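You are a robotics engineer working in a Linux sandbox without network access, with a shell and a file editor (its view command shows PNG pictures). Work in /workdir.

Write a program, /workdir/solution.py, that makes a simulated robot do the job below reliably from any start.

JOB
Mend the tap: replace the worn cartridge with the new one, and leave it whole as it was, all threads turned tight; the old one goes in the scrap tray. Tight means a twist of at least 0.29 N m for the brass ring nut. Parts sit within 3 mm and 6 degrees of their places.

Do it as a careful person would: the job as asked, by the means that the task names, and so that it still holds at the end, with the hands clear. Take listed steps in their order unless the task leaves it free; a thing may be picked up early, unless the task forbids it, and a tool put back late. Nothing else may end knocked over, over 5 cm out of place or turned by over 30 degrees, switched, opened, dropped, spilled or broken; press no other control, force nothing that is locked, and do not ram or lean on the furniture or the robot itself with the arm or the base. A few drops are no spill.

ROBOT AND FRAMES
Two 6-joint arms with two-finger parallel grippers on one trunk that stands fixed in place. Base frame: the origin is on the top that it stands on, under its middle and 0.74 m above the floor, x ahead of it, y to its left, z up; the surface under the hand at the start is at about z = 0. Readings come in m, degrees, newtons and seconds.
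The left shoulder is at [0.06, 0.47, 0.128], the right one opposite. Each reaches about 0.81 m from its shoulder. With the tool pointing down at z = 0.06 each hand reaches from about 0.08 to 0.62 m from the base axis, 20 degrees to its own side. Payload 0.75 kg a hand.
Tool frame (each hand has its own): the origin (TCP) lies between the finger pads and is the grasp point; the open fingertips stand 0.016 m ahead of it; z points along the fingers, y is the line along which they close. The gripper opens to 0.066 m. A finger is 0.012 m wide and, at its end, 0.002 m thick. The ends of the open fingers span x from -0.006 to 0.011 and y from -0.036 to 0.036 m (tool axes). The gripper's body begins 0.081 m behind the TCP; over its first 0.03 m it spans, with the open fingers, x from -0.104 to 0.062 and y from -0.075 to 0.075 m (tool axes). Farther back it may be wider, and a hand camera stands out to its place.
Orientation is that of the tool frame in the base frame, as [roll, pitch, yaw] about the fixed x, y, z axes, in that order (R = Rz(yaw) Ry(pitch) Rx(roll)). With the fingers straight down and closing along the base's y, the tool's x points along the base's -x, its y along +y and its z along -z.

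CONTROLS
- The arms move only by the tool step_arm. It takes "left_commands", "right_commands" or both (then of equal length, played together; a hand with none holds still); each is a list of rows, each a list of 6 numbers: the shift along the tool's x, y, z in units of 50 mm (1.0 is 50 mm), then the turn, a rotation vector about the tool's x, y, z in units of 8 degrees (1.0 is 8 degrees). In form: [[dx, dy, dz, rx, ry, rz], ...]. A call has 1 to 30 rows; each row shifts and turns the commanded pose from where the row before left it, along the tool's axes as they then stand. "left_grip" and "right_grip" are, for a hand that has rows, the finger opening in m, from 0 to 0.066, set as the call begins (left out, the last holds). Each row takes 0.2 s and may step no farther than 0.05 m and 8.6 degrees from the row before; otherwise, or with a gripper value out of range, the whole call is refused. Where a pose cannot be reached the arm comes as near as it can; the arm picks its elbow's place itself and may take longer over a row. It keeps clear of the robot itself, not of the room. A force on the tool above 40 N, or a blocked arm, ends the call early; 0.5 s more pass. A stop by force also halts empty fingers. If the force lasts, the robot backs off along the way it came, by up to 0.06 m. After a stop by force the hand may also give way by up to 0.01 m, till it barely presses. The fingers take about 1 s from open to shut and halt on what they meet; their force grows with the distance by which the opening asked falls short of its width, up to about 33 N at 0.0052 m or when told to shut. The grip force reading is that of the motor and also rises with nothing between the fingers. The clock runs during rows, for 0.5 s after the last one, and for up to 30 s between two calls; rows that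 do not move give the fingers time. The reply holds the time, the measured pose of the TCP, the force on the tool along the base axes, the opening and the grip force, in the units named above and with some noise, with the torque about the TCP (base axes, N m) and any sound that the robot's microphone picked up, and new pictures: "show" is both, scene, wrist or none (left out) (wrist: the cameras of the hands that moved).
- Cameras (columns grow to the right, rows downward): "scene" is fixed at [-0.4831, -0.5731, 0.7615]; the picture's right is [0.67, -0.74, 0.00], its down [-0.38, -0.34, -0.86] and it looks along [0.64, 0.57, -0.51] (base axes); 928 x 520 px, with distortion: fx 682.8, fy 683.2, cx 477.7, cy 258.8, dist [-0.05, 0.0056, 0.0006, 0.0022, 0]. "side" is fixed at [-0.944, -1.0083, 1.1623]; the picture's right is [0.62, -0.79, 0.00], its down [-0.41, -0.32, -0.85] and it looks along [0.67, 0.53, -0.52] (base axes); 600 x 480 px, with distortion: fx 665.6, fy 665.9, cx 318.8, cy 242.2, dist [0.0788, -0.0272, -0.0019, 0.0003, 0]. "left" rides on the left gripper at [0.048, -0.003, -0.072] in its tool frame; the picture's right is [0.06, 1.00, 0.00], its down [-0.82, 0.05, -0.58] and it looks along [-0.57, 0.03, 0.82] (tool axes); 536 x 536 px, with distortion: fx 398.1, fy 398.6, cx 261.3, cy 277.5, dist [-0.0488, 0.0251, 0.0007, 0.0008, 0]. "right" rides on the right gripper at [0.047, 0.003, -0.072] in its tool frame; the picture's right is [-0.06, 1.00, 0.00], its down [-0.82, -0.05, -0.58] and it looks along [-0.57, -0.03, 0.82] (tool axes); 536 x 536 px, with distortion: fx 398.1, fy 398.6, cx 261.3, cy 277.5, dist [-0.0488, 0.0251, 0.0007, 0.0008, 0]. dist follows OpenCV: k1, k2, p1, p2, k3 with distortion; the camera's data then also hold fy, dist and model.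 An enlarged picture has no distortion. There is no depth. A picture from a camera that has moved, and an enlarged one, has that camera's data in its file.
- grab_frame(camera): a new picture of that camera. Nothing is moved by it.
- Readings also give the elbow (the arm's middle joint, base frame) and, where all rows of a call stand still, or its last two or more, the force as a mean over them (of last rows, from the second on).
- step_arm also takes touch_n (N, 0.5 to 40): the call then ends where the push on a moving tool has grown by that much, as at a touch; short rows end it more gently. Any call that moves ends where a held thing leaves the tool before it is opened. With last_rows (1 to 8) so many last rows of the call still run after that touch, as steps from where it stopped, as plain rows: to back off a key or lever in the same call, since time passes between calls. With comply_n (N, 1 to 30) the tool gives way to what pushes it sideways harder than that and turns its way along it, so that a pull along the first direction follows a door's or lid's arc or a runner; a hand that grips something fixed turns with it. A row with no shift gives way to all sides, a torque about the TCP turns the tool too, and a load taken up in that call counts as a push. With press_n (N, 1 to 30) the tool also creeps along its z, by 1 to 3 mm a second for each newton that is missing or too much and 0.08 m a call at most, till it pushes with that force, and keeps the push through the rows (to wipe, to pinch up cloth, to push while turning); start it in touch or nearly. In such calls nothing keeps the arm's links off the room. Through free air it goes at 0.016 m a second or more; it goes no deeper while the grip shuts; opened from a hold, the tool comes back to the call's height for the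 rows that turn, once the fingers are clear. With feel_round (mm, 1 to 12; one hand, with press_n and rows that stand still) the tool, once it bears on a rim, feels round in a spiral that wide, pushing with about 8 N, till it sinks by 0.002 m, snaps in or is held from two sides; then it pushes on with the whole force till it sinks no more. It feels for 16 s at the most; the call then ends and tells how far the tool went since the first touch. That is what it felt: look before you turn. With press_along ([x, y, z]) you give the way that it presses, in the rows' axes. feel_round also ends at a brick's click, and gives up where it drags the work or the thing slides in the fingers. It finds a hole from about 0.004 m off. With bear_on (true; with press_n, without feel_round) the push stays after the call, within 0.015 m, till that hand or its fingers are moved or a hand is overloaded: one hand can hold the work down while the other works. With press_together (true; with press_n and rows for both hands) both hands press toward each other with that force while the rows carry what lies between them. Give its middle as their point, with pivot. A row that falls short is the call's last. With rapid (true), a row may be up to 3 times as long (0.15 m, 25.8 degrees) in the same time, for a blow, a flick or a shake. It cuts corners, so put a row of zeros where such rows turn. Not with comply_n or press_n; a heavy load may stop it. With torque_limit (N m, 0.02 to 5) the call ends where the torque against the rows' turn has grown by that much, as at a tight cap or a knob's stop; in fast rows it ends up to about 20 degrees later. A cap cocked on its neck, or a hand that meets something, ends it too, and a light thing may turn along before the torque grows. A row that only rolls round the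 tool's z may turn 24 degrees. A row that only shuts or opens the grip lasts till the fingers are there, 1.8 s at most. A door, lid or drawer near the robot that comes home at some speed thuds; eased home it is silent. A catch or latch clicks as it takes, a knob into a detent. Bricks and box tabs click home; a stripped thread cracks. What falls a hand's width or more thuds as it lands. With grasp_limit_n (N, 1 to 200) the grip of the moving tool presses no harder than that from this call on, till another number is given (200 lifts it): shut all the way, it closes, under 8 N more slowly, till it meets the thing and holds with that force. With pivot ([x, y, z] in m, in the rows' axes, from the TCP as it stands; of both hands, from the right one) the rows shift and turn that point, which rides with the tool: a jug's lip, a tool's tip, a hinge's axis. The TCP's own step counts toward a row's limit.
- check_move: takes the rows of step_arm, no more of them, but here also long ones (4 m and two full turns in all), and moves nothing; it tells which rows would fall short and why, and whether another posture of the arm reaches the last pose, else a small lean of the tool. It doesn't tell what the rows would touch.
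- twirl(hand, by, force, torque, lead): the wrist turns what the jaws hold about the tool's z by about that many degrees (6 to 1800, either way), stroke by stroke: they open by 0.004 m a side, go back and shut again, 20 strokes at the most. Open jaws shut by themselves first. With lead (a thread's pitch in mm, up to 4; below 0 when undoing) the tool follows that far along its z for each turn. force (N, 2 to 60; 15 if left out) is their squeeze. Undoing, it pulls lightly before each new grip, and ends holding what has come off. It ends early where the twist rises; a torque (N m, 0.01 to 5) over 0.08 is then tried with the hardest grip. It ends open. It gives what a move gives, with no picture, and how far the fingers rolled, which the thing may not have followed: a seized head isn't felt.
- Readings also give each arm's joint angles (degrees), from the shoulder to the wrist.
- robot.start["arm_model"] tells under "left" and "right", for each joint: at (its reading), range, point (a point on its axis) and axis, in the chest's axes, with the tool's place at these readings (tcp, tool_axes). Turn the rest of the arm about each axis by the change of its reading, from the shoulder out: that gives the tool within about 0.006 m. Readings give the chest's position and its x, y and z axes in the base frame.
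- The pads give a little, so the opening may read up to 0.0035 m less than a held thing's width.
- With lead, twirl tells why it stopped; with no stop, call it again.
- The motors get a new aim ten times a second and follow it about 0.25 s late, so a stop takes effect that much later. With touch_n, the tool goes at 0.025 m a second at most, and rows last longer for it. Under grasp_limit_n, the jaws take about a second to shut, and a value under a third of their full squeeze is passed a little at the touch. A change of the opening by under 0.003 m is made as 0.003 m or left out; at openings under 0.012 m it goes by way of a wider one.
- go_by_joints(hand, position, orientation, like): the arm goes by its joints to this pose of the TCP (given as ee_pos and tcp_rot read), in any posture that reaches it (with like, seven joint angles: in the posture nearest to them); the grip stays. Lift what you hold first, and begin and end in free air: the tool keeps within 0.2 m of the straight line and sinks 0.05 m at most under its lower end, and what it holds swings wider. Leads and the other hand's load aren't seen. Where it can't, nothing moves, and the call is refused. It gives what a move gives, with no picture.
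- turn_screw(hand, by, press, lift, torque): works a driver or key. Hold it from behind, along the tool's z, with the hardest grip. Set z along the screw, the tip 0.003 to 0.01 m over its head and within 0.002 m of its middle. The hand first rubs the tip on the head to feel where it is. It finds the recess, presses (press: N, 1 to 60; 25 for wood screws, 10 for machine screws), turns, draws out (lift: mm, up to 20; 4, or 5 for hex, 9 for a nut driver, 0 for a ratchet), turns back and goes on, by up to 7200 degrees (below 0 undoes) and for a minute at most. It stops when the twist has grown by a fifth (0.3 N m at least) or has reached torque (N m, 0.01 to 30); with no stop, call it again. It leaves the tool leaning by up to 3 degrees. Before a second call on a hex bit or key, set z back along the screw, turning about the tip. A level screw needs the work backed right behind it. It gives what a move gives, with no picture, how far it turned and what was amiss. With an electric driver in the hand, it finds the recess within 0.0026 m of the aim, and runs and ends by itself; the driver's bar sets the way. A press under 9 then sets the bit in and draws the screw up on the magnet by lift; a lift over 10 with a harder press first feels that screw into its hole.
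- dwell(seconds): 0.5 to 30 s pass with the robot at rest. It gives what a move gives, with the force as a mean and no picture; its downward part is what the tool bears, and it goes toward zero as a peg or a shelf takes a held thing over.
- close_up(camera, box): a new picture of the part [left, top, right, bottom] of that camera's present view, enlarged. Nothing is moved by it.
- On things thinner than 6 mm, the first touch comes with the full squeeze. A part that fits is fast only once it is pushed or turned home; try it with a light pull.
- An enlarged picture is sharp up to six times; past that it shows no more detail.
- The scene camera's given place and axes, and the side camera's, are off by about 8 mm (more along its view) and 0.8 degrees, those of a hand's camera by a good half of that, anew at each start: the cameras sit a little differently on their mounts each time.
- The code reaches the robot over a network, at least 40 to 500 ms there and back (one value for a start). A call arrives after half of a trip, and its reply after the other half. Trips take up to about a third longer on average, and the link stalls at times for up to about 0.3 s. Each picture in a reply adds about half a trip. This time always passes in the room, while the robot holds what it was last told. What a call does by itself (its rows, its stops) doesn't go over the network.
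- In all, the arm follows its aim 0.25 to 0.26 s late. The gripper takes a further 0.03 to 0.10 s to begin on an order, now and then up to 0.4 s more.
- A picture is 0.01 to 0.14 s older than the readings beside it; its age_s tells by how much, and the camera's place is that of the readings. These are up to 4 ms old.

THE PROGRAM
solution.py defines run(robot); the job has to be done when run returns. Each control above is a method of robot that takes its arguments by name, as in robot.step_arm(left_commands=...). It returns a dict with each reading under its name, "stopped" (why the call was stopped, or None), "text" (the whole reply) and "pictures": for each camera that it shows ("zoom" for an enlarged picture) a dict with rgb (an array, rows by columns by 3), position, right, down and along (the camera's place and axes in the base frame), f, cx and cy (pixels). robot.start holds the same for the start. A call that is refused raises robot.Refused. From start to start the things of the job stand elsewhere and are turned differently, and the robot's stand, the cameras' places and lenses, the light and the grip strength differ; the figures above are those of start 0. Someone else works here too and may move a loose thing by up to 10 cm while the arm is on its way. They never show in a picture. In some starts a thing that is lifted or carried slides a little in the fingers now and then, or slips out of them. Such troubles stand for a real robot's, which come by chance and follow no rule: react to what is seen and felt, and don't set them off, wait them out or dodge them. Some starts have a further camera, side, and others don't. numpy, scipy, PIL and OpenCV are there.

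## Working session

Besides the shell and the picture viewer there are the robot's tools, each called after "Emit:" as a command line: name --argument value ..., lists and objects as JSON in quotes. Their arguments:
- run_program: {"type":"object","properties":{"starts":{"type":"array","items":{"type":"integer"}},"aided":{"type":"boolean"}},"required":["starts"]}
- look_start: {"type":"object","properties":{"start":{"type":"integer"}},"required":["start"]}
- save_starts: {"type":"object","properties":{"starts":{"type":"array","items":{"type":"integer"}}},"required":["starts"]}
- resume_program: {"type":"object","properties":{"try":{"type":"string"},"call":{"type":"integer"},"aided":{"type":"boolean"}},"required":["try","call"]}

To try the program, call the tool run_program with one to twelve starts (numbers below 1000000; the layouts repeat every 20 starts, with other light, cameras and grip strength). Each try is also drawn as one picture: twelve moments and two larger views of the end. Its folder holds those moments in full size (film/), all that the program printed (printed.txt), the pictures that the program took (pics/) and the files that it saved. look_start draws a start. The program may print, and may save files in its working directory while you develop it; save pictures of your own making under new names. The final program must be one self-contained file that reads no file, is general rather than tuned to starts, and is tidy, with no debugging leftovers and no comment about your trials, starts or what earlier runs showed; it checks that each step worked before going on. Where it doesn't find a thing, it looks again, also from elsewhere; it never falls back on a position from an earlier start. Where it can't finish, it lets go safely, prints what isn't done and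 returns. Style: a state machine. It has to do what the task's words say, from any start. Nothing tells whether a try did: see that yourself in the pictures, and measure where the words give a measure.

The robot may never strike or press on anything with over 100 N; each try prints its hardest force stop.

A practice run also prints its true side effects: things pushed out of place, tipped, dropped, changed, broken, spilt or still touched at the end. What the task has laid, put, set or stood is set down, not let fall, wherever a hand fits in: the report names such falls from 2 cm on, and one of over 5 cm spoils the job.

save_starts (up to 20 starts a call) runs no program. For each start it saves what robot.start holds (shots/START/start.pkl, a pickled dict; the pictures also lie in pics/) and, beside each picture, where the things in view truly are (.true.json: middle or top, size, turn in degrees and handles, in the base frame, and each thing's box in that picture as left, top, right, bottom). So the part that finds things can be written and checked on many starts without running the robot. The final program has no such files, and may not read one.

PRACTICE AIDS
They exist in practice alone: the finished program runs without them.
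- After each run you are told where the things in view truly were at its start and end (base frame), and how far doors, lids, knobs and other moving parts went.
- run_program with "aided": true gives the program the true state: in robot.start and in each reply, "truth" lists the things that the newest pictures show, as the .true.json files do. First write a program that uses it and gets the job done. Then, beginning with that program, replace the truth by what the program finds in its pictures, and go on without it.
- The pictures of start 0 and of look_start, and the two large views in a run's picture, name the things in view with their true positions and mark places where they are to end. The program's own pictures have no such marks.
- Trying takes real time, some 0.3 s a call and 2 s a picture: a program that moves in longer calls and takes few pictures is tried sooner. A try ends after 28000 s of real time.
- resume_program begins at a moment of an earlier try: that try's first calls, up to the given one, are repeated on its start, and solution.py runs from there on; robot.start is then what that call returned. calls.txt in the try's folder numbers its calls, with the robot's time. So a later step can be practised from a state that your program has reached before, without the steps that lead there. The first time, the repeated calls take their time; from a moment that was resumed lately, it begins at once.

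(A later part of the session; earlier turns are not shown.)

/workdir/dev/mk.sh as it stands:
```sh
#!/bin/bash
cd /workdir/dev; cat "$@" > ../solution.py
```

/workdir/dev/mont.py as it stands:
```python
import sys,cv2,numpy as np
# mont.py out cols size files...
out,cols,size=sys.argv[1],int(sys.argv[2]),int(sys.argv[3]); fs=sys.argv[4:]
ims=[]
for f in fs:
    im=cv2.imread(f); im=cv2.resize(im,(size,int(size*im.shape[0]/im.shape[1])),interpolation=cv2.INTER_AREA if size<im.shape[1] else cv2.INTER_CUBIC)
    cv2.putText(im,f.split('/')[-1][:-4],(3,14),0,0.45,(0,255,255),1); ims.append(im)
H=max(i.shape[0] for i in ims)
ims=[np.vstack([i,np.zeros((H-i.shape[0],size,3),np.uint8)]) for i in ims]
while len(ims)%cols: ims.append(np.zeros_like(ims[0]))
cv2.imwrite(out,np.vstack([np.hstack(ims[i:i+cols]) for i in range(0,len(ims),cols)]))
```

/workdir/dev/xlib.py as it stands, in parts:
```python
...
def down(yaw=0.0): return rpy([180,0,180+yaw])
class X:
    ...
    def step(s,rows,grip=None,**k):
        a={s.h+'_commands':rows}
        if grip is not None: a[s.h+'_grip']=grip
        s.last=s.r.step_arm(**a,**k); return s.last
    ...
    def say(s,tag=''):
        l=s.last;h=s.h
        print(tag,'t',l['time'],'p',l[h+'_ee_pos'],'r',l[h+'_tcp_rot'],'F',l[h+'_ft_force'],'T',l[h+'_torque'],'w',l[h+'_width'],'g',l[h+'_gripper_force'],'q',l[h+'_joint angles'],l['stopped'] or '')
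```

View /tmp/a.png

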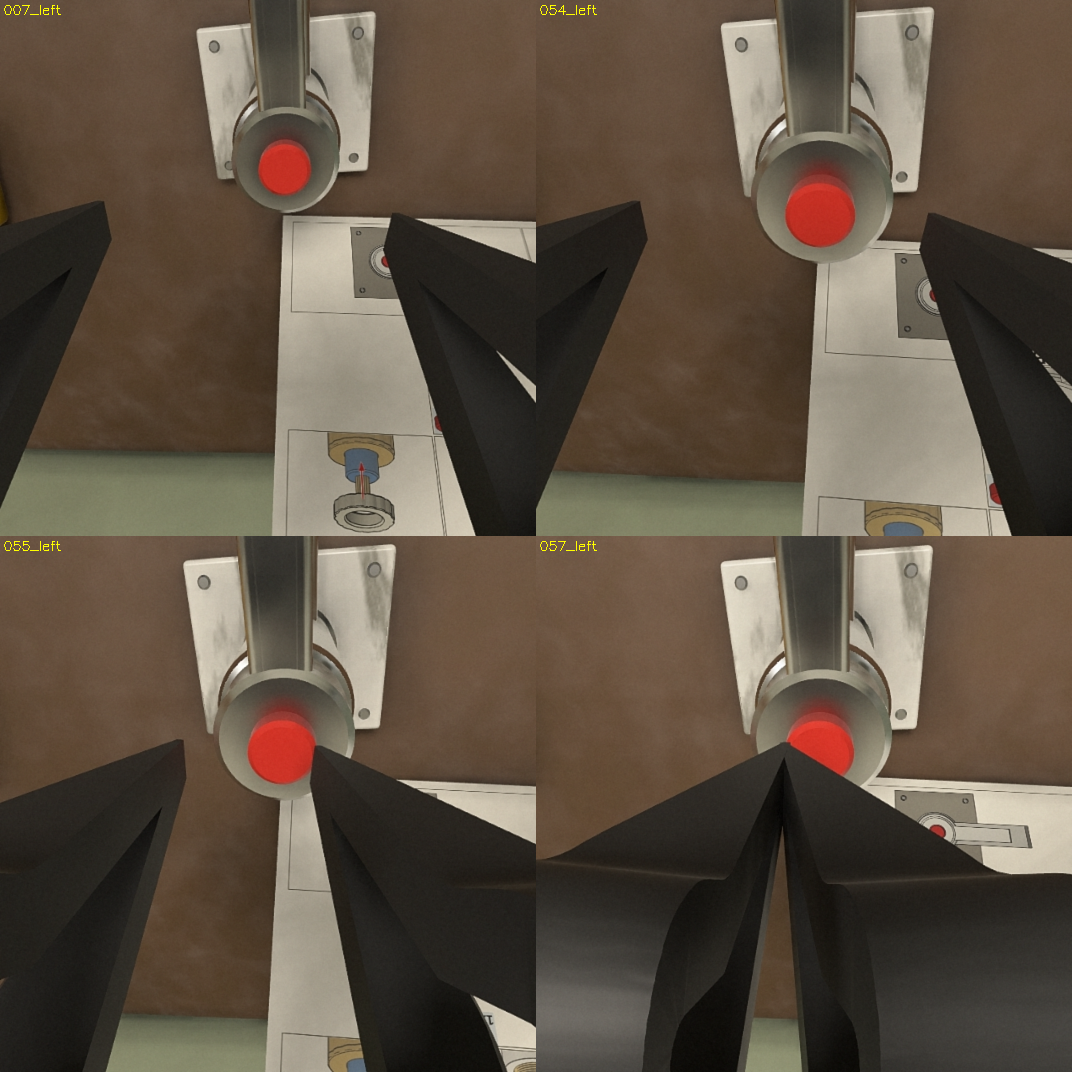

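```bash
cd /workdir/dev; cat >> xlib.py <<'E'
def look_R(p_cam_target, yaw, tilt):
    return down(yaw)@Rot.from_rotvec([0,np.radians(tilt),0]).as_matrix()
class Rec:
    def __init__(s): s.d=[]
    def add(s,x,tag,r=None):
        r=r or x.last
        s.d.append(dict(tag=tag,h=x.h,read={k:v for k,v in x.last.items() if k not in('pictures','text')},pics=r['pictures'],truth=r.get('truth')))
    def save(s,name='rec.pkl'):
        for e in s.d:
            for p in e['pics'].values():
                if 'rgb' in p: p['png']=cv2.imencode('.png',p.pop('rgb')[:,:,::-1])[1]
        pickle.dump(s.d,open(name,'wb'))
E
cat > e2.py <<'E'
def run(robot):
    x=X(robot); rec=Rec()
    T=np.array([t for t in robot.start['truth'] if t['name']=='chrome dome'][0]['centre'])*[1,1,0]
    def go(p,R):
        rows=x.rows(x.cp,x.cR,p,R); x.cp,x.cR=p,R
        x.step(rows+[[0]*6]*2,show='wrist'); x.say(); rec.add(x,'v')
    go(T+[0,0,0.27],down())
    for yaw,d,z in [(0,0.04,0.24),(0,0.09,0.24),(-45,0.07,0.24),(-90,0.07,0.24),(-135,0.07,0.24),(-90,0.10,0.21),(-45,0.0,0.24),(0,0,0.24),(45,0,0.24),(45,0.07,0.24),(90,0.07,0.24),(90,0.11,0.20),(90,0.0,0.23),(0,0,0.22)]:
        R=down(yaw)
        go(T+R[:,0]*d+[0,0,z],R)
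    for d in [(0.01,0,0),(0,0,0),(-0.01,0,0),(0,0,0),(0,0.01,0),(0,0,0),(0,-0.01,0),(0,0,0),(0,0,0.02),(0,0,0),(0,0,-0.015),(0,0,0)]:
        go(T+[0,0,0.22]+np.array(d),down())
    rec.save()
E
./mk.sh xlib.py e2.py
```

```text
(no output)
```

Emit:
run_program --starts '[0,2,16]' --aided true

```text
start 0: the program ran to its end; ended at 50 s after 27 calls; force stops 0; side effects: none; picture: runs/004_start0/film.png
truly, at the start (base frame, m): new cartridge middle [0.138, 0.089, 0.038], turned 42.0 degrees; chrome dome middle [0.27, 0.15, 0.12], turned -90.0 degrees; tap lever middle [0.233, 0.15, 0.157], turned -90.0 degrees; red index button middle [0.27, 0.15, 0.168], turned -90.0 degrees; scrap tray top [0.293, -0.181, 0.004], turned -101.0 degrees; tap leaflet middle [0.479, 0.342, 0.133], turned -95.0 degrees; scrap tray middle [0.293, -0.181, 0.015], turned -101.0 degrees
truly, at the end (base frame, m): new cartridge middle [0.138, 0.089, 0.038], turned 42.0 degrees; chrome dome middle [0.27, 0.15, 0.12], turned -90.0 degrees; tap lever middle [0.233, 0.15, 0.157], turned -90.0 degrees; red index button middle [0.27, 0.15, 0.168], turned -90.0 degrees; scrap tray top [0.293, -0.181, 0.004], turned -101.0 degrees; tap leaflet middle [0.479, 0.342, 0.133], turned -95.0 degrees; scrap tray middle [0.293, -0.181, 0.015], turned -101.0 degrees
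.0807, 0.2386] r [-179.6, 0.5, -90.2] F [-3.6, 7.0, -4.7] T [-0.18, -0.05, -0.03] w 0.066 g 0.1 q [61.9, 17.3, 0.0, 64.7, -0.6, 98.2, 151.6] 
 t 28.0 p [0.2693, 0.0429, 0.199] r [-179.7, 1.0, -90.2] F [-2.6, 6.5, -1.3] T [0.13, 0.14, -0.02] w 0.066 g 0.1 q [64.2, 24.6, 0.0, 61.0, -0.7, 95.1, 153.9] 
 t 29.9 p [0.2716, 0.1483, 0.2246] r [-179.9, 1.3, -90.1] F [3.0, -5.7, 2.1] T [0.12, 0.09, -0.01] w 0.066 g 0.2 q [57.0, 5.6, 0.0, 83.7, -0.7, 91.7, 146.9] 
 t 33.5 p [0.2711, 0.1496, 0.2166] r [179.0, 0.1, -179.8] F [2.9, -3.2, 2.9] T [0.14, 0.13, 0.05] w 0.066 g 0.0 q [57.0, 5.2, 0.0, 85.8, -0.6, 89.8, 57.1] 
 t 34.9 p [0.2782, 0.1514, 0.2197] r [179.4, 0.4, 179.9] F [-3.2, 4.7, -2.9] T [-0.16, -0.06, 0.02] w 0.066 g 0.1 q [55.9, 5.3, 0.0, 85.1, -0.6, 89.9, 55.8] 
 t 36.2 p [0.2717, 0.1496, 0.2168] r [179.0, 0.1, 179.9] F [3.3, -5.0, 1.6] T [0.04, 0.05, -0.03] w 0.066 g 0.1 q [56.9, 5.3, 0.0, 85.7, -0.6, 89.8, 56.8] 
 t 37.6 p [0.2626, 0.1501, 0.215] r [178.9, 0.0, -180.0] F [2.9, -5.6, 2.0] T [0.19, 0.07, -0.01] w 0.066 g 0.0 q [58.0, 4.4, 0.0, 87.2, -0.6, 89.4, 57.9] 
 t 38.9 p [0.2689, 0.1522, 0.217] r [179.2, 0.2, -180.0] F [-2.8, 2.2, -3.0] T [-0.02, -0.07, 0.03] w 0.066 g 0.0 q [57.0, 4.4, 0.0, 86.7, -0.6, 89.5, 56.9] 
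 t 40.3 p [0.2707, 0.1592, 0.2157] r [178.9, 0.0, 179.9] F [3.9, -5.6, 2.0] T [0.17, 0.04, 0.01] w 0.066 g 0.1 q [56.2, 3.7, 0.0, 87.9, -0.5, 89.4, 56.1] 
 t 41.6 p [0.2701, 0.1536, 0.2189] r [179.5, 0.3, 180.0] F [-3.0, 3.6, -2.2] T [0.0, -0.1, -0.01] w 0.066 g 0.0 q [56.7, 4.0, 0.0, 86.8, -0.5, 89.4, 56.7] 
 t 43.0 p [0.2706, 0.1428, 0.2191] r [179.6, 0.4, 180.0] F [-3.4, 4.7, -3.2] T [-0.13, -0.11, 0.02] w 0.066 g 0.1 q [57.5, 5.8, 0.0, 84.5, -0.5, 89.8, 57.5] 
 t 44.3 p [0.2702, 0.1492, 0.2149] r [178.9, -0.1, 179.9] F [2.6, -5.3, 2.3] T [0.16, 0.06, -0.01] w 0.066 g 0.1 q [57.1, 5.3, 0.0, 85.9, -0.5, 89.8, 56.9] 
 t 45.7 p [0.2697, 0.1497, 0.2312] r [178.7, -0.2, 179.9] F [0.0, -0.1, -2.4] T [-0.14, -0.12, -0.01] w 0.066 g 0.1 q [57.0, 5.3, 0.0, 82.8, -0.5, 93.0, 56.9] 
 t 47.0 p [0.2703, 0.1493, 0.2158] r [179.0, 0.0, 179.9] F [3.8, -5.9, 1.6] T [0.18, 0.05, -0.02] w 0.066 g 0.1 q [57.0, 5.2, 0.0, 85.9, -0.5, 89.8, 56.9] 
 t 48.4 p [0.2703, 0.1493, 0.2024] r [179.2, 0.1, 179.9] F [1.4, -4.2, 2.3] T [0.16, 0.05, 0.03] w 0.066 g 0.0 q [57.0, 5.2, 0.0, 88.5, -0.5, 87.0, 56.9] 
 t 49.7 p [0.2701, 0.1501, 0.2135] r [178.9, -0.1, 179.9] F [-0.2, 1.1, -4.4] T [-0.12, -0.11, -0.03] w 0.066 g 0.0 q [57.0, 5.2, 0.0, 86.4, -0.5, 89.4, 56.8]

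start 2: the program ran to its end; ended at 57 s after 27 calls; force stops 0; side effects: none; picture: runs/004_start2/film.png
truly, at the start (base frame, m): new cartridge middle [0.397, -0.054, 0.038], turned -160.0 degrees; chrome dome middle [0.27, 0.05, 0.12], turned -90.0 degrees; tap lever middle [0.233, 0.05, 0.157], turned -90.0 degrees; red index button middle [0.27, 0.05, 0.168], turned -90.0 degrees; scrap tray top [0.163, -0.151, 0.004], turned -65.0 degrees; scrap tray middle [0.163, -0.151, 0.015], turned -65.0 degrees; tap leaflet middle [0.449, 0.35, 0.133], turned -98.0 degrees
truly, at the end (base frame, m): new cartridge middle [0.397, -0.054, 0.038], turned -160.0 degrees; chrome dome middle [0.27, 0.05, 0.12], turned -90.0 degrees; tap lever middle [0.233, 0.05, 0.157], turned -90.0 degrees; red index button middle [0.27, 0.05, 0.168], turned -90.0 degrees; scrap tray top [0.163, -0.151, 0.004], turned -65.0 degrees; scrap tray middle [0.163, -0.151, 0.015], turned -65.0 degrees; tap leaflet middle [0.449, 0.35, 0.133], turned -98.0 degrees
] F [-5.1, 10.6, -5.4] T [-0.25, -0.24, -0.11] w 0.066 g 0.1 q [71.1, 34.4, 0.0, 36.2, 0.0, 109.3, 122.9] 
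 t 29.8 p [0.2226, -0.0052, 0.2423] r [-179.8, 0.0, -128.1] F [-5.9, 10.9, -4.0] T [-0.19, -0.26, -0.1] w 0.066 g 0.0 q [71.1, 34.4, 0.0, 36.1, 0.0, 109.3, 123.0] 
 t 32.1 p [0.2983, 0.0847, 0.2633] r [179.4, 0.4, -126.3] F [5.2, -9.8, 4.6] T [0.12, 0.08, 0.0] w 0.066 g 0.0 q [58.3, 21.6, 0.0, 53.4, -0.1, 105.7, 112.0] 
 t 36.0 p [0.2981, 0.0834, 0.2521] r [179.6, -0.8, 143.9] F [6.2, -9.3, 5.2] T [0.1, 0.07, 0.02] w 0.066 g 0.1 q [58.4, 21.3, 0.0, 55.9, -0.1, 103.6, 22.2] 
 t 37.7 p [0.3014, 0.0798, 0.2603] r [-180.0, 0.3, 143.6] F [-5.2, 8.4, -5.6] T [-0.15, -0.07, 0.03] w 0.066 g 0.0 q [58.3, 22.1, 0.0, 53.1, -0.1, 104.6, 21.8] 
 t 39.5 p [0.2976, 0.0843, 0.2525] r [179.6, -0.7, 143.7] F [5.4, -8.5, 4.3] T [0.09, 0.1, -0.01] w 0.066 g 0.2 q [58.4, 21.0, 0.0, 56.4, -0.1, 103.4, 22.0] 
 t 41.2 p [0.2903, 0.0901, 0.2523] r [179.6, -0.7, 143.6] F [4.6, -7.9, 3.3] T [0.06, 0.02, -0.03] w 0.066 g 0.1 q [58.8, 18.7, 0.0, 59.9, -0.1, 102.2, 22.4] 
 t 43.0 p [0.2933, 0.0864, 0.26] r [-180.0, 0.3, 143.6] F [-4.6, 7.1, -5.5] T [-0.13, -0.07, 0.0] w 0.066 g 0.0 q [58.7, 19.4, 0.0, 57.4, -0.1, 103.0, 22.3] 
 t 44.7 p [0.3015, 0.0916, 0.2599] r [180.0, 0.3, 143.7] F [-0.9, 1.7, -0.7] T [-0.16, -0.08, 0.05] w 0.066 g 0.1 q [57.5, 19.4, 0.0, 57.4, -0.1, 103.0, 21.2] 
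 t 46.4 p [0.2948, 0.0868, 0.261] r [-180.0, 0.2, 143.6] F [-4.0, 7.5, -5.4] T [-0.14, -0.04, -0.01] w 0.066 g 0.0 q [58.5, 19.8, 0.0, 56.6, -0.1, 103.5, 22.1] 
 t 48.1 p [0.2895, 0.0782, 0.261] r [-180.0, 0.3, 143.7] F [-4.5, 7.9, -4.8] T [-0.17, -0.08, -0.05] w 0.066 g 0.1 q [59.7, 20.9, 0.0, 55.0, -0.1, 104.0, 23.2] 
 t 49.8 p [0.2948, 0.082, 0.2571] r [179.8, -0.1, 143.7] F [2.9, -6.1, 3.6] T [0.11, 0.04, -0.04] w 0.066 g 0.0 q [58.9, 20.8, 0.0, 55.7, -0.1, 103.7, 22.5] 
 t 51.5 p [0.2922, 0.0864, 0.2807] r [-180.0, 0.3, 143.6] F [-4.7, 7.8, -5.6] T [-0.12, -0.08, 0.03] w 0.066 g 0.0 q [58.9, 20.8, 0.0, 51.1, -0.1, 107.9, 22.4] 
 t 53.2 p [0.2946, 0.0825, 0.2548] r [179.7, -0.5, 143.7] F [4.7, -8.1, 3.1] T [0.12, 0.07, 0.01] w 0.066 g 0.0 q [58.9, 20.9, 0.0, 56.1, -0.1, 103.6, 22.4] 
 t 55.0 p [0.2952, 0.0822, 0.2374] r [179.6, -0.7, 143.6] F [4.7, -9.2, 3.6] T [0.14, 0.06, 0.0] w 0.066 g 0.1 q [58.8, 20.4, 0.0, 60.2, -0.1, 100.2, 22.3] 
 t 56.7 p [0.2941, 0.0841, 0.2543] r [179.7, -0.4, 143.6] F [-2.2, 3.5, -3.8] T [-0.13, -0.05, -0.03] w 0.066 g 0.0 q [58.8, 20.4, 0.0, 57.0, -0.1, 103.1, 22.3]

start 16: the program ran to its end; ended at 46 s after 27 calls; force stops 0; side effects: none; picture: runs/004_start16/film.png
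truly, at the start (base frame, m): new cartridge middle [0.088, 0.007, 0.038], turned 142.0 degrees; chrome dome middle [0.07, 0.15, 0.12], turned -90.0 degrees; tap lever middle [0.033, 0.15, 0.157], turned -90.0 degrees; red index button middle [0.07, 0.15, 0.168], turned -90.0 degrees; scrap tray top [0.12, -0.144, 0.004], turned -83.0 degrees; tap leaflet middle [0.311, 0.277, 0.133], turned -80.0 degrees
truly, at the end (base frame, m): new cartridge middle [0.088, 0.007, 0.038], turned 142.0 degrees; chrome dome middle [0.07, 0.15, 0.12], turned -90.0 degrees; tap lever middle [0.033, 0.15, 0.157], turned -90.0 degrees; red index button middle [0.07, 0.15, 0.168], turned -90.0 degrees; scrap tray top [0.12, -0.144, 0.004], turned -83.0 degrees; tap leaflet middle [0.311, 0.277, 0.133], turned -80.0 degrees; scrap tray middle [0.12, -0.144, 0.015], turned -83.0 degrees
-94.4] F [-0.5, 3.4, -1.1] T [0.06, -0.03, -0.03] w 0.0661 g 0.1 q [89.6, 5.8, 0.0, 81.6, -0.8, 93.4, 175.1] 
 t 26.8 p [0.0657, 0.0455, 0.1976] r [-179.3, 1.0, -94.2] F [-0.3, 5.9, -1.5] T [0.12, -0.07, 0.02] w 0.0661 g 0.1 q [89.6, 13.5, 0.0, 78.2, -0.8, 89.3, 175.4] 
 t 28.6 p [0.0718, 0.1483, 0.227] r [-179.3, 0.9, -94.2] F [-0.6, -5.6, 1.0] T [-0.16, -0.03, 0.01] w 0.0661 g 0.1 q [88.4, -6.6, 0.0, 97.8, -0.8, 89.5, 174.2] 
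 t 32.0 p [0.0717, 0.1506, 0.2158] r [178.8, 0.7, 176.5] F [0.4, -4.6, 1.1] T [0.08, 0.0, 0.01] w 0.0661 g 0.0 q [88.4, -6.7, 0.0, 100.1, -0.8, 87.8, 84.9] 
 t 33.2 p [0.0808, 0.1512, 0.216] r [178.8, 0.7, 176.3] F [-0.3, -2.2, -0.1] T [0.02, -0.01, -0.01] w 0.0661 g 0.0 q [86.8, -6.7, 0.0, 100.1, -0.8, 87.8, 83.0] 
 t 34.4 p [0.0727, 0.1512, 0.2155] r [178.7, 0.7, 176.2] F [0.5, -3.9, 0.8] T [0.04, -0.04, -0.04] w 0.0661 g 0.1 q [88.2, -6.8, 0.0, 100.2, -0.8, 87.8, 84.4] 
 t 35.6 p [0.0628, 0.1509, 0.2155] r [178.8, 0.7, 176.2] F [0.1, -5.4, 1.1] T [0.02, -0.05, 0.0] w 0.0661 g 0.2 q [90.0, -6.8, 0.0, 100.2, -0.8, 87.8, 86.1] 
 t 36.8 p [0.0716, 0.1513, 0.2155] r [178.7, 0.7, 176.3] F [0.1, -1.9, 0.4] T [0.04, -0.03, 0.03] w 0.0661 g 0.0 q [88.4, -6.8, 0.0, 100.2, -0.8, 87.8, 84.7] 
 t 37.9 p [0.0714, 0.1602, 0.2145] r [178.6, 0.7, 176.3] F [0.2, -5.5, 1.9] T [0.17, -0.02, 0.01] w 0.0661 g 0.0 q [88.4, -8.4, 0.0, 102.1, -0.8, 87.6, 84.7] 
 t 39.1 p [0.0717, 0.1547, 0.2153] r [178.9, 0.7, 176.3] F [-0.2, 3.8, -1.7] T [0.17, -0.01, 0.05] w 0.0661 g 0.1 q [88.4, -7.6, 0.0, 101.0, -0.8, 87.5, 84.7] 
 t 40.3 p [0.0713, 0.144, 0.216] r [179.2, 0.7, 176.2] F [0.8, 3.5, -2.0] T [-0.03, -0.01, -0.02] w 0.0661 g 0.0 q [88.5, -5.7, 0.0, 98.9, -0.8, 87.5, 84.7] 
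 t 41.5 p [0.0711, 0.1483, 0.2141] r [178.8, 0.7, 176.2] F [0.2, -5.8, 2.5] T [0.05, 0.01, -0.03] w 0.0661 g 0.0 q [88.5, -6.2, 0.0, 99.9, -0.8, 87.5, 84.7] 
 t 42.7 p [0.0714, 0.1518, 0.2294] r [178.2, 0.6, 176.2] F [0.4, -1.7, -2.0] T [-0.15, -0.03, -0.03] w 0.0661 g 0.0 q [88.5, -6.6, 0.0, 97.3, -0.8, 91.0, 84.6] 
 t 43.9 p [0.0712, 0.151, 0.2143] r [178.7, 0.7, 176.2] F [0.4, -5.6, 1.6] T [0.15, 0.01, -0.01] w 0.0661 g 0.0 q [88.5, -6.7, 0.0, 100.3, -0.8, 87.6, 84.6] 
 t 45.1 p [0.0714, 0.152, 0.1998] r [178.8, 0.7, 176.1] F [-0.7, -5.2, 2.4] T [0.16, 0.0, -0.01] w 0.0661 g 0.1 q [88.5, -6.7, 0.0, 103.1, -0.8, 84.8, 84.6] 
 t 46.3 p [0.0713, 0.1525, 0.2112] r [178.4, 0.7, 176.2] F [0.0, 0.0, -3.9] T [-0.16, -0.04, -0.01] w 0.0661 g 0.0 q [88.5, -6.7, 0.0, 101.0, -0.8, 87.3, 84.6]
```

```bash
cd /workdir; ls runs/004_start0 runs/004_start0/pics | head -20; python3 dev/mont.py /tmp/a.png 4 400 $(ls runs/004_start0/pics/*_left.png | sed -n 3,14p)
```

```text
runs/004_start0:
calls.txt
film
film.png
pics
printed.txt
rec.pkl
solution.py

runs/004_start0/pics:
000_left.json
000_left.png
000_right.json
000_right.png
000_scene.json
000_scene.png
000_side.json
000_side.png
001_left.json
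001_left.png
```

View /tmp/a.png

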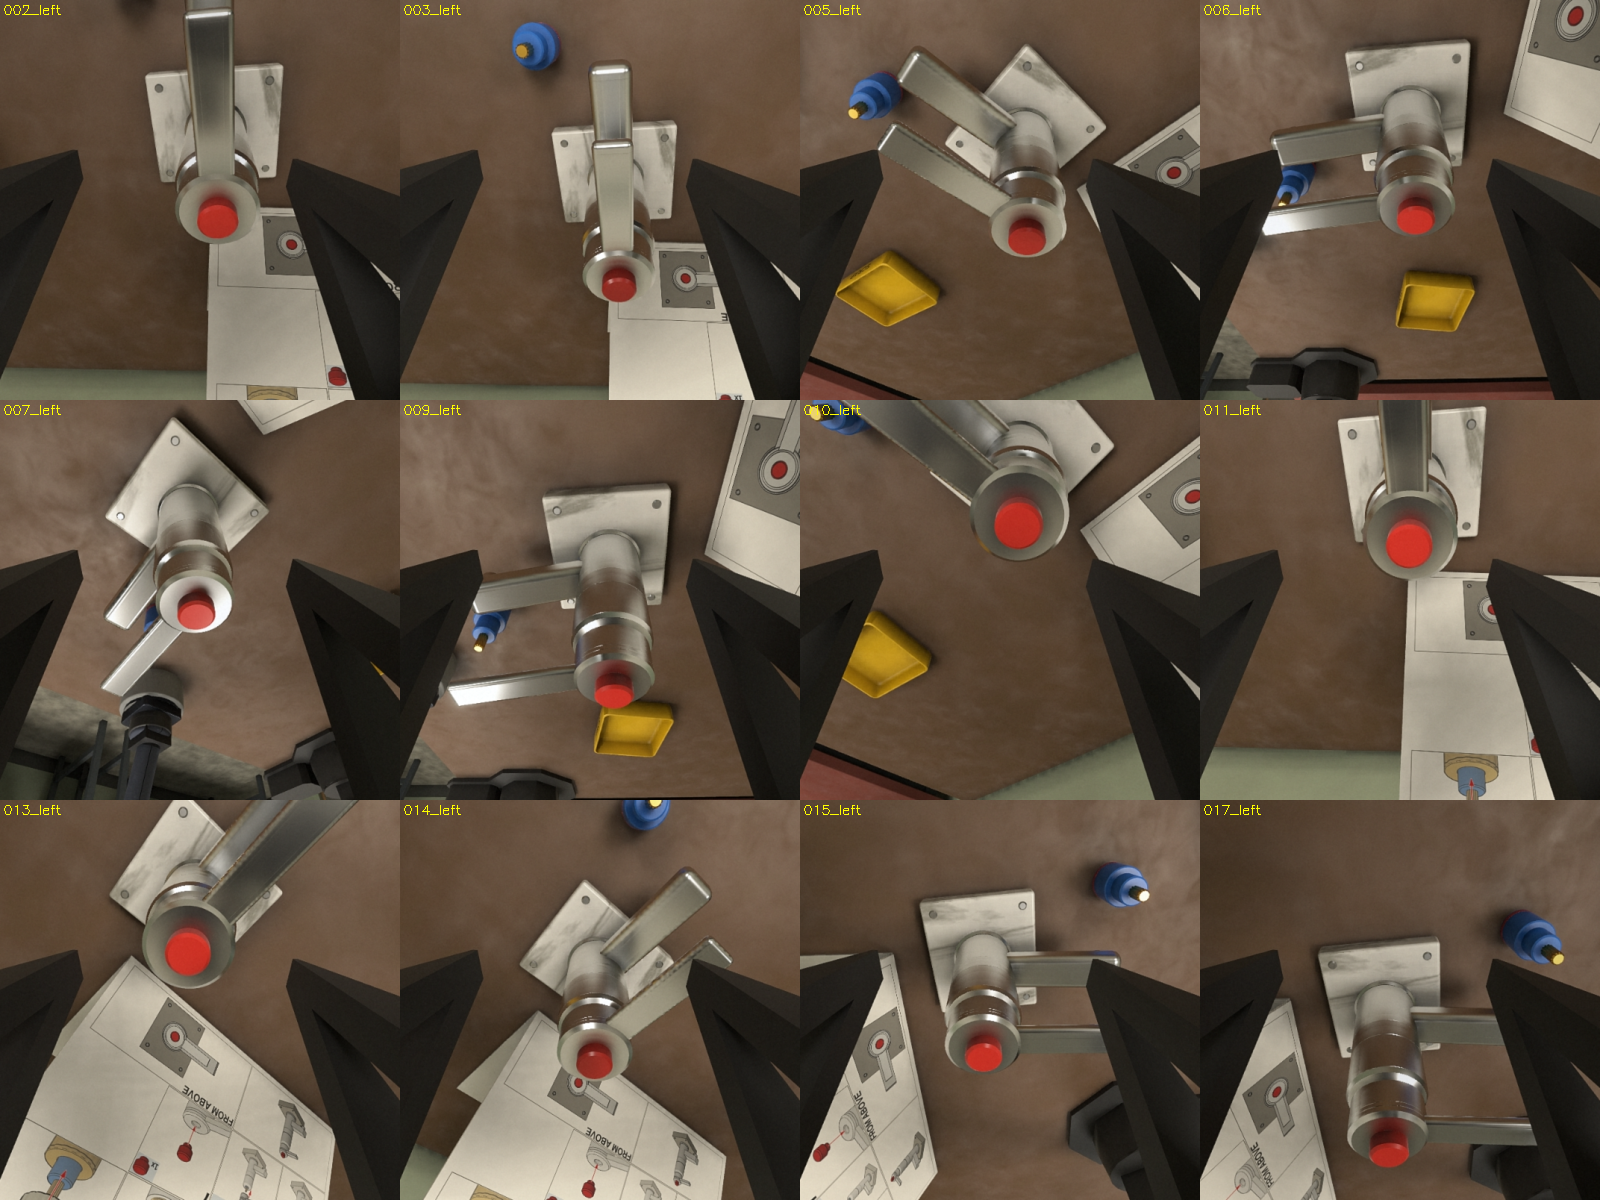

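```bash
cd /workdir/dev; cat > tl.py <<'E'
import numpy as np, cv2, pickle, json, glob
from scipy.spatial.transform import Rotation as Rot
np.set_printoptions(precision=4, suppress=True, linewidth=170)
def loadpic(base):
    p=json.load(open(base+'.json')); p['rgb']=cv2.imread(base+'.png')[:,:,::-1].copy(); return p
def loadrec(path):
    d=pickle.load(open(path,'rb'))
    for e in d:
        for p in e['pics'].values():
            if 'png' in p: p['rgb']=cv2.imdecode(p.pop('png'),1)[:,:,::-1].copy()
    return d
def ray(p,uv):
    K=np.array([[p['f'],0,p['cx']],[0,p.get('fy',p['f']),p['cy']],[0,0,1]])
    n=cv2.undistortPoints(np.array(uv,float).reshape(-1,1,2),K,np.array(p.get('dist',[0]*5),float)).reshape(-1,2)
    return n[:,:1]*np.array(p['right'])+n[:,1:]*np.array(p['down'])+np.array(p['along'])
def onz(p,uv,z):
    r=ray(p,uv); o=np.array(p['position']); return o+r*((z-o[2])/r[:,2:])
E
python3 -c "
from tl import *
p=loadpic('../runs/002_start0/pics/002_zoom')
b=onz(p,[(466,48)],0.176)[0]; print(b)
p['position']=np.array(p['position'])+np.array([0.27,0.15,0.176])-b
for z in (0.016,0.018,0.02):
  print(z,onz(p,[(494,487),(661,365),(488,454),(624,364)],z)-[0.27,0.15,0])
print(onz(p,[(492,515),(661,400)],0)-[0.27,0.15,0])
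"
cd /workdir; python3 -c "
import cv2
im=cv2.imread('runs/004_start0/pics/009_left.png'); cv2.imwrite('/tmp/a.png',cv2.resize(im[90:430,150:390],None,fx=3,fy=3,interpolation=cv2.INTER_CUBIC))"
```

```text
[0.2515 0.1507 0.176 ]
0.016 [[-0.0519 -0.0612  0.016 ]
 [ 0.0576 -0.0567  0.016 ]
 [-0.0377 -0.0443  0.016 ]
 [ 0.0475 -0.0443  0.016 ]]
0.018 [[-0.0537 -0.063   0.018 ]
 [ 0.0555 -0.0584  0.018 ]
 [-0.0395 -0.0462  0.018 ]
 [ 0.0454 -0.0461  0.018 ]]
0.02 [[-0.0556 -0.0648  0.02  ]
 [ 0.0533 -0.0602  0.02  ]
 [-0.0414 -0.048   0.02  ]
 [ 0.0433 -0.048   0.02  ]]
[[-0.0512 -0.0591  0.    ]
 [ 0.055  -0.0592  0.    ]]
```

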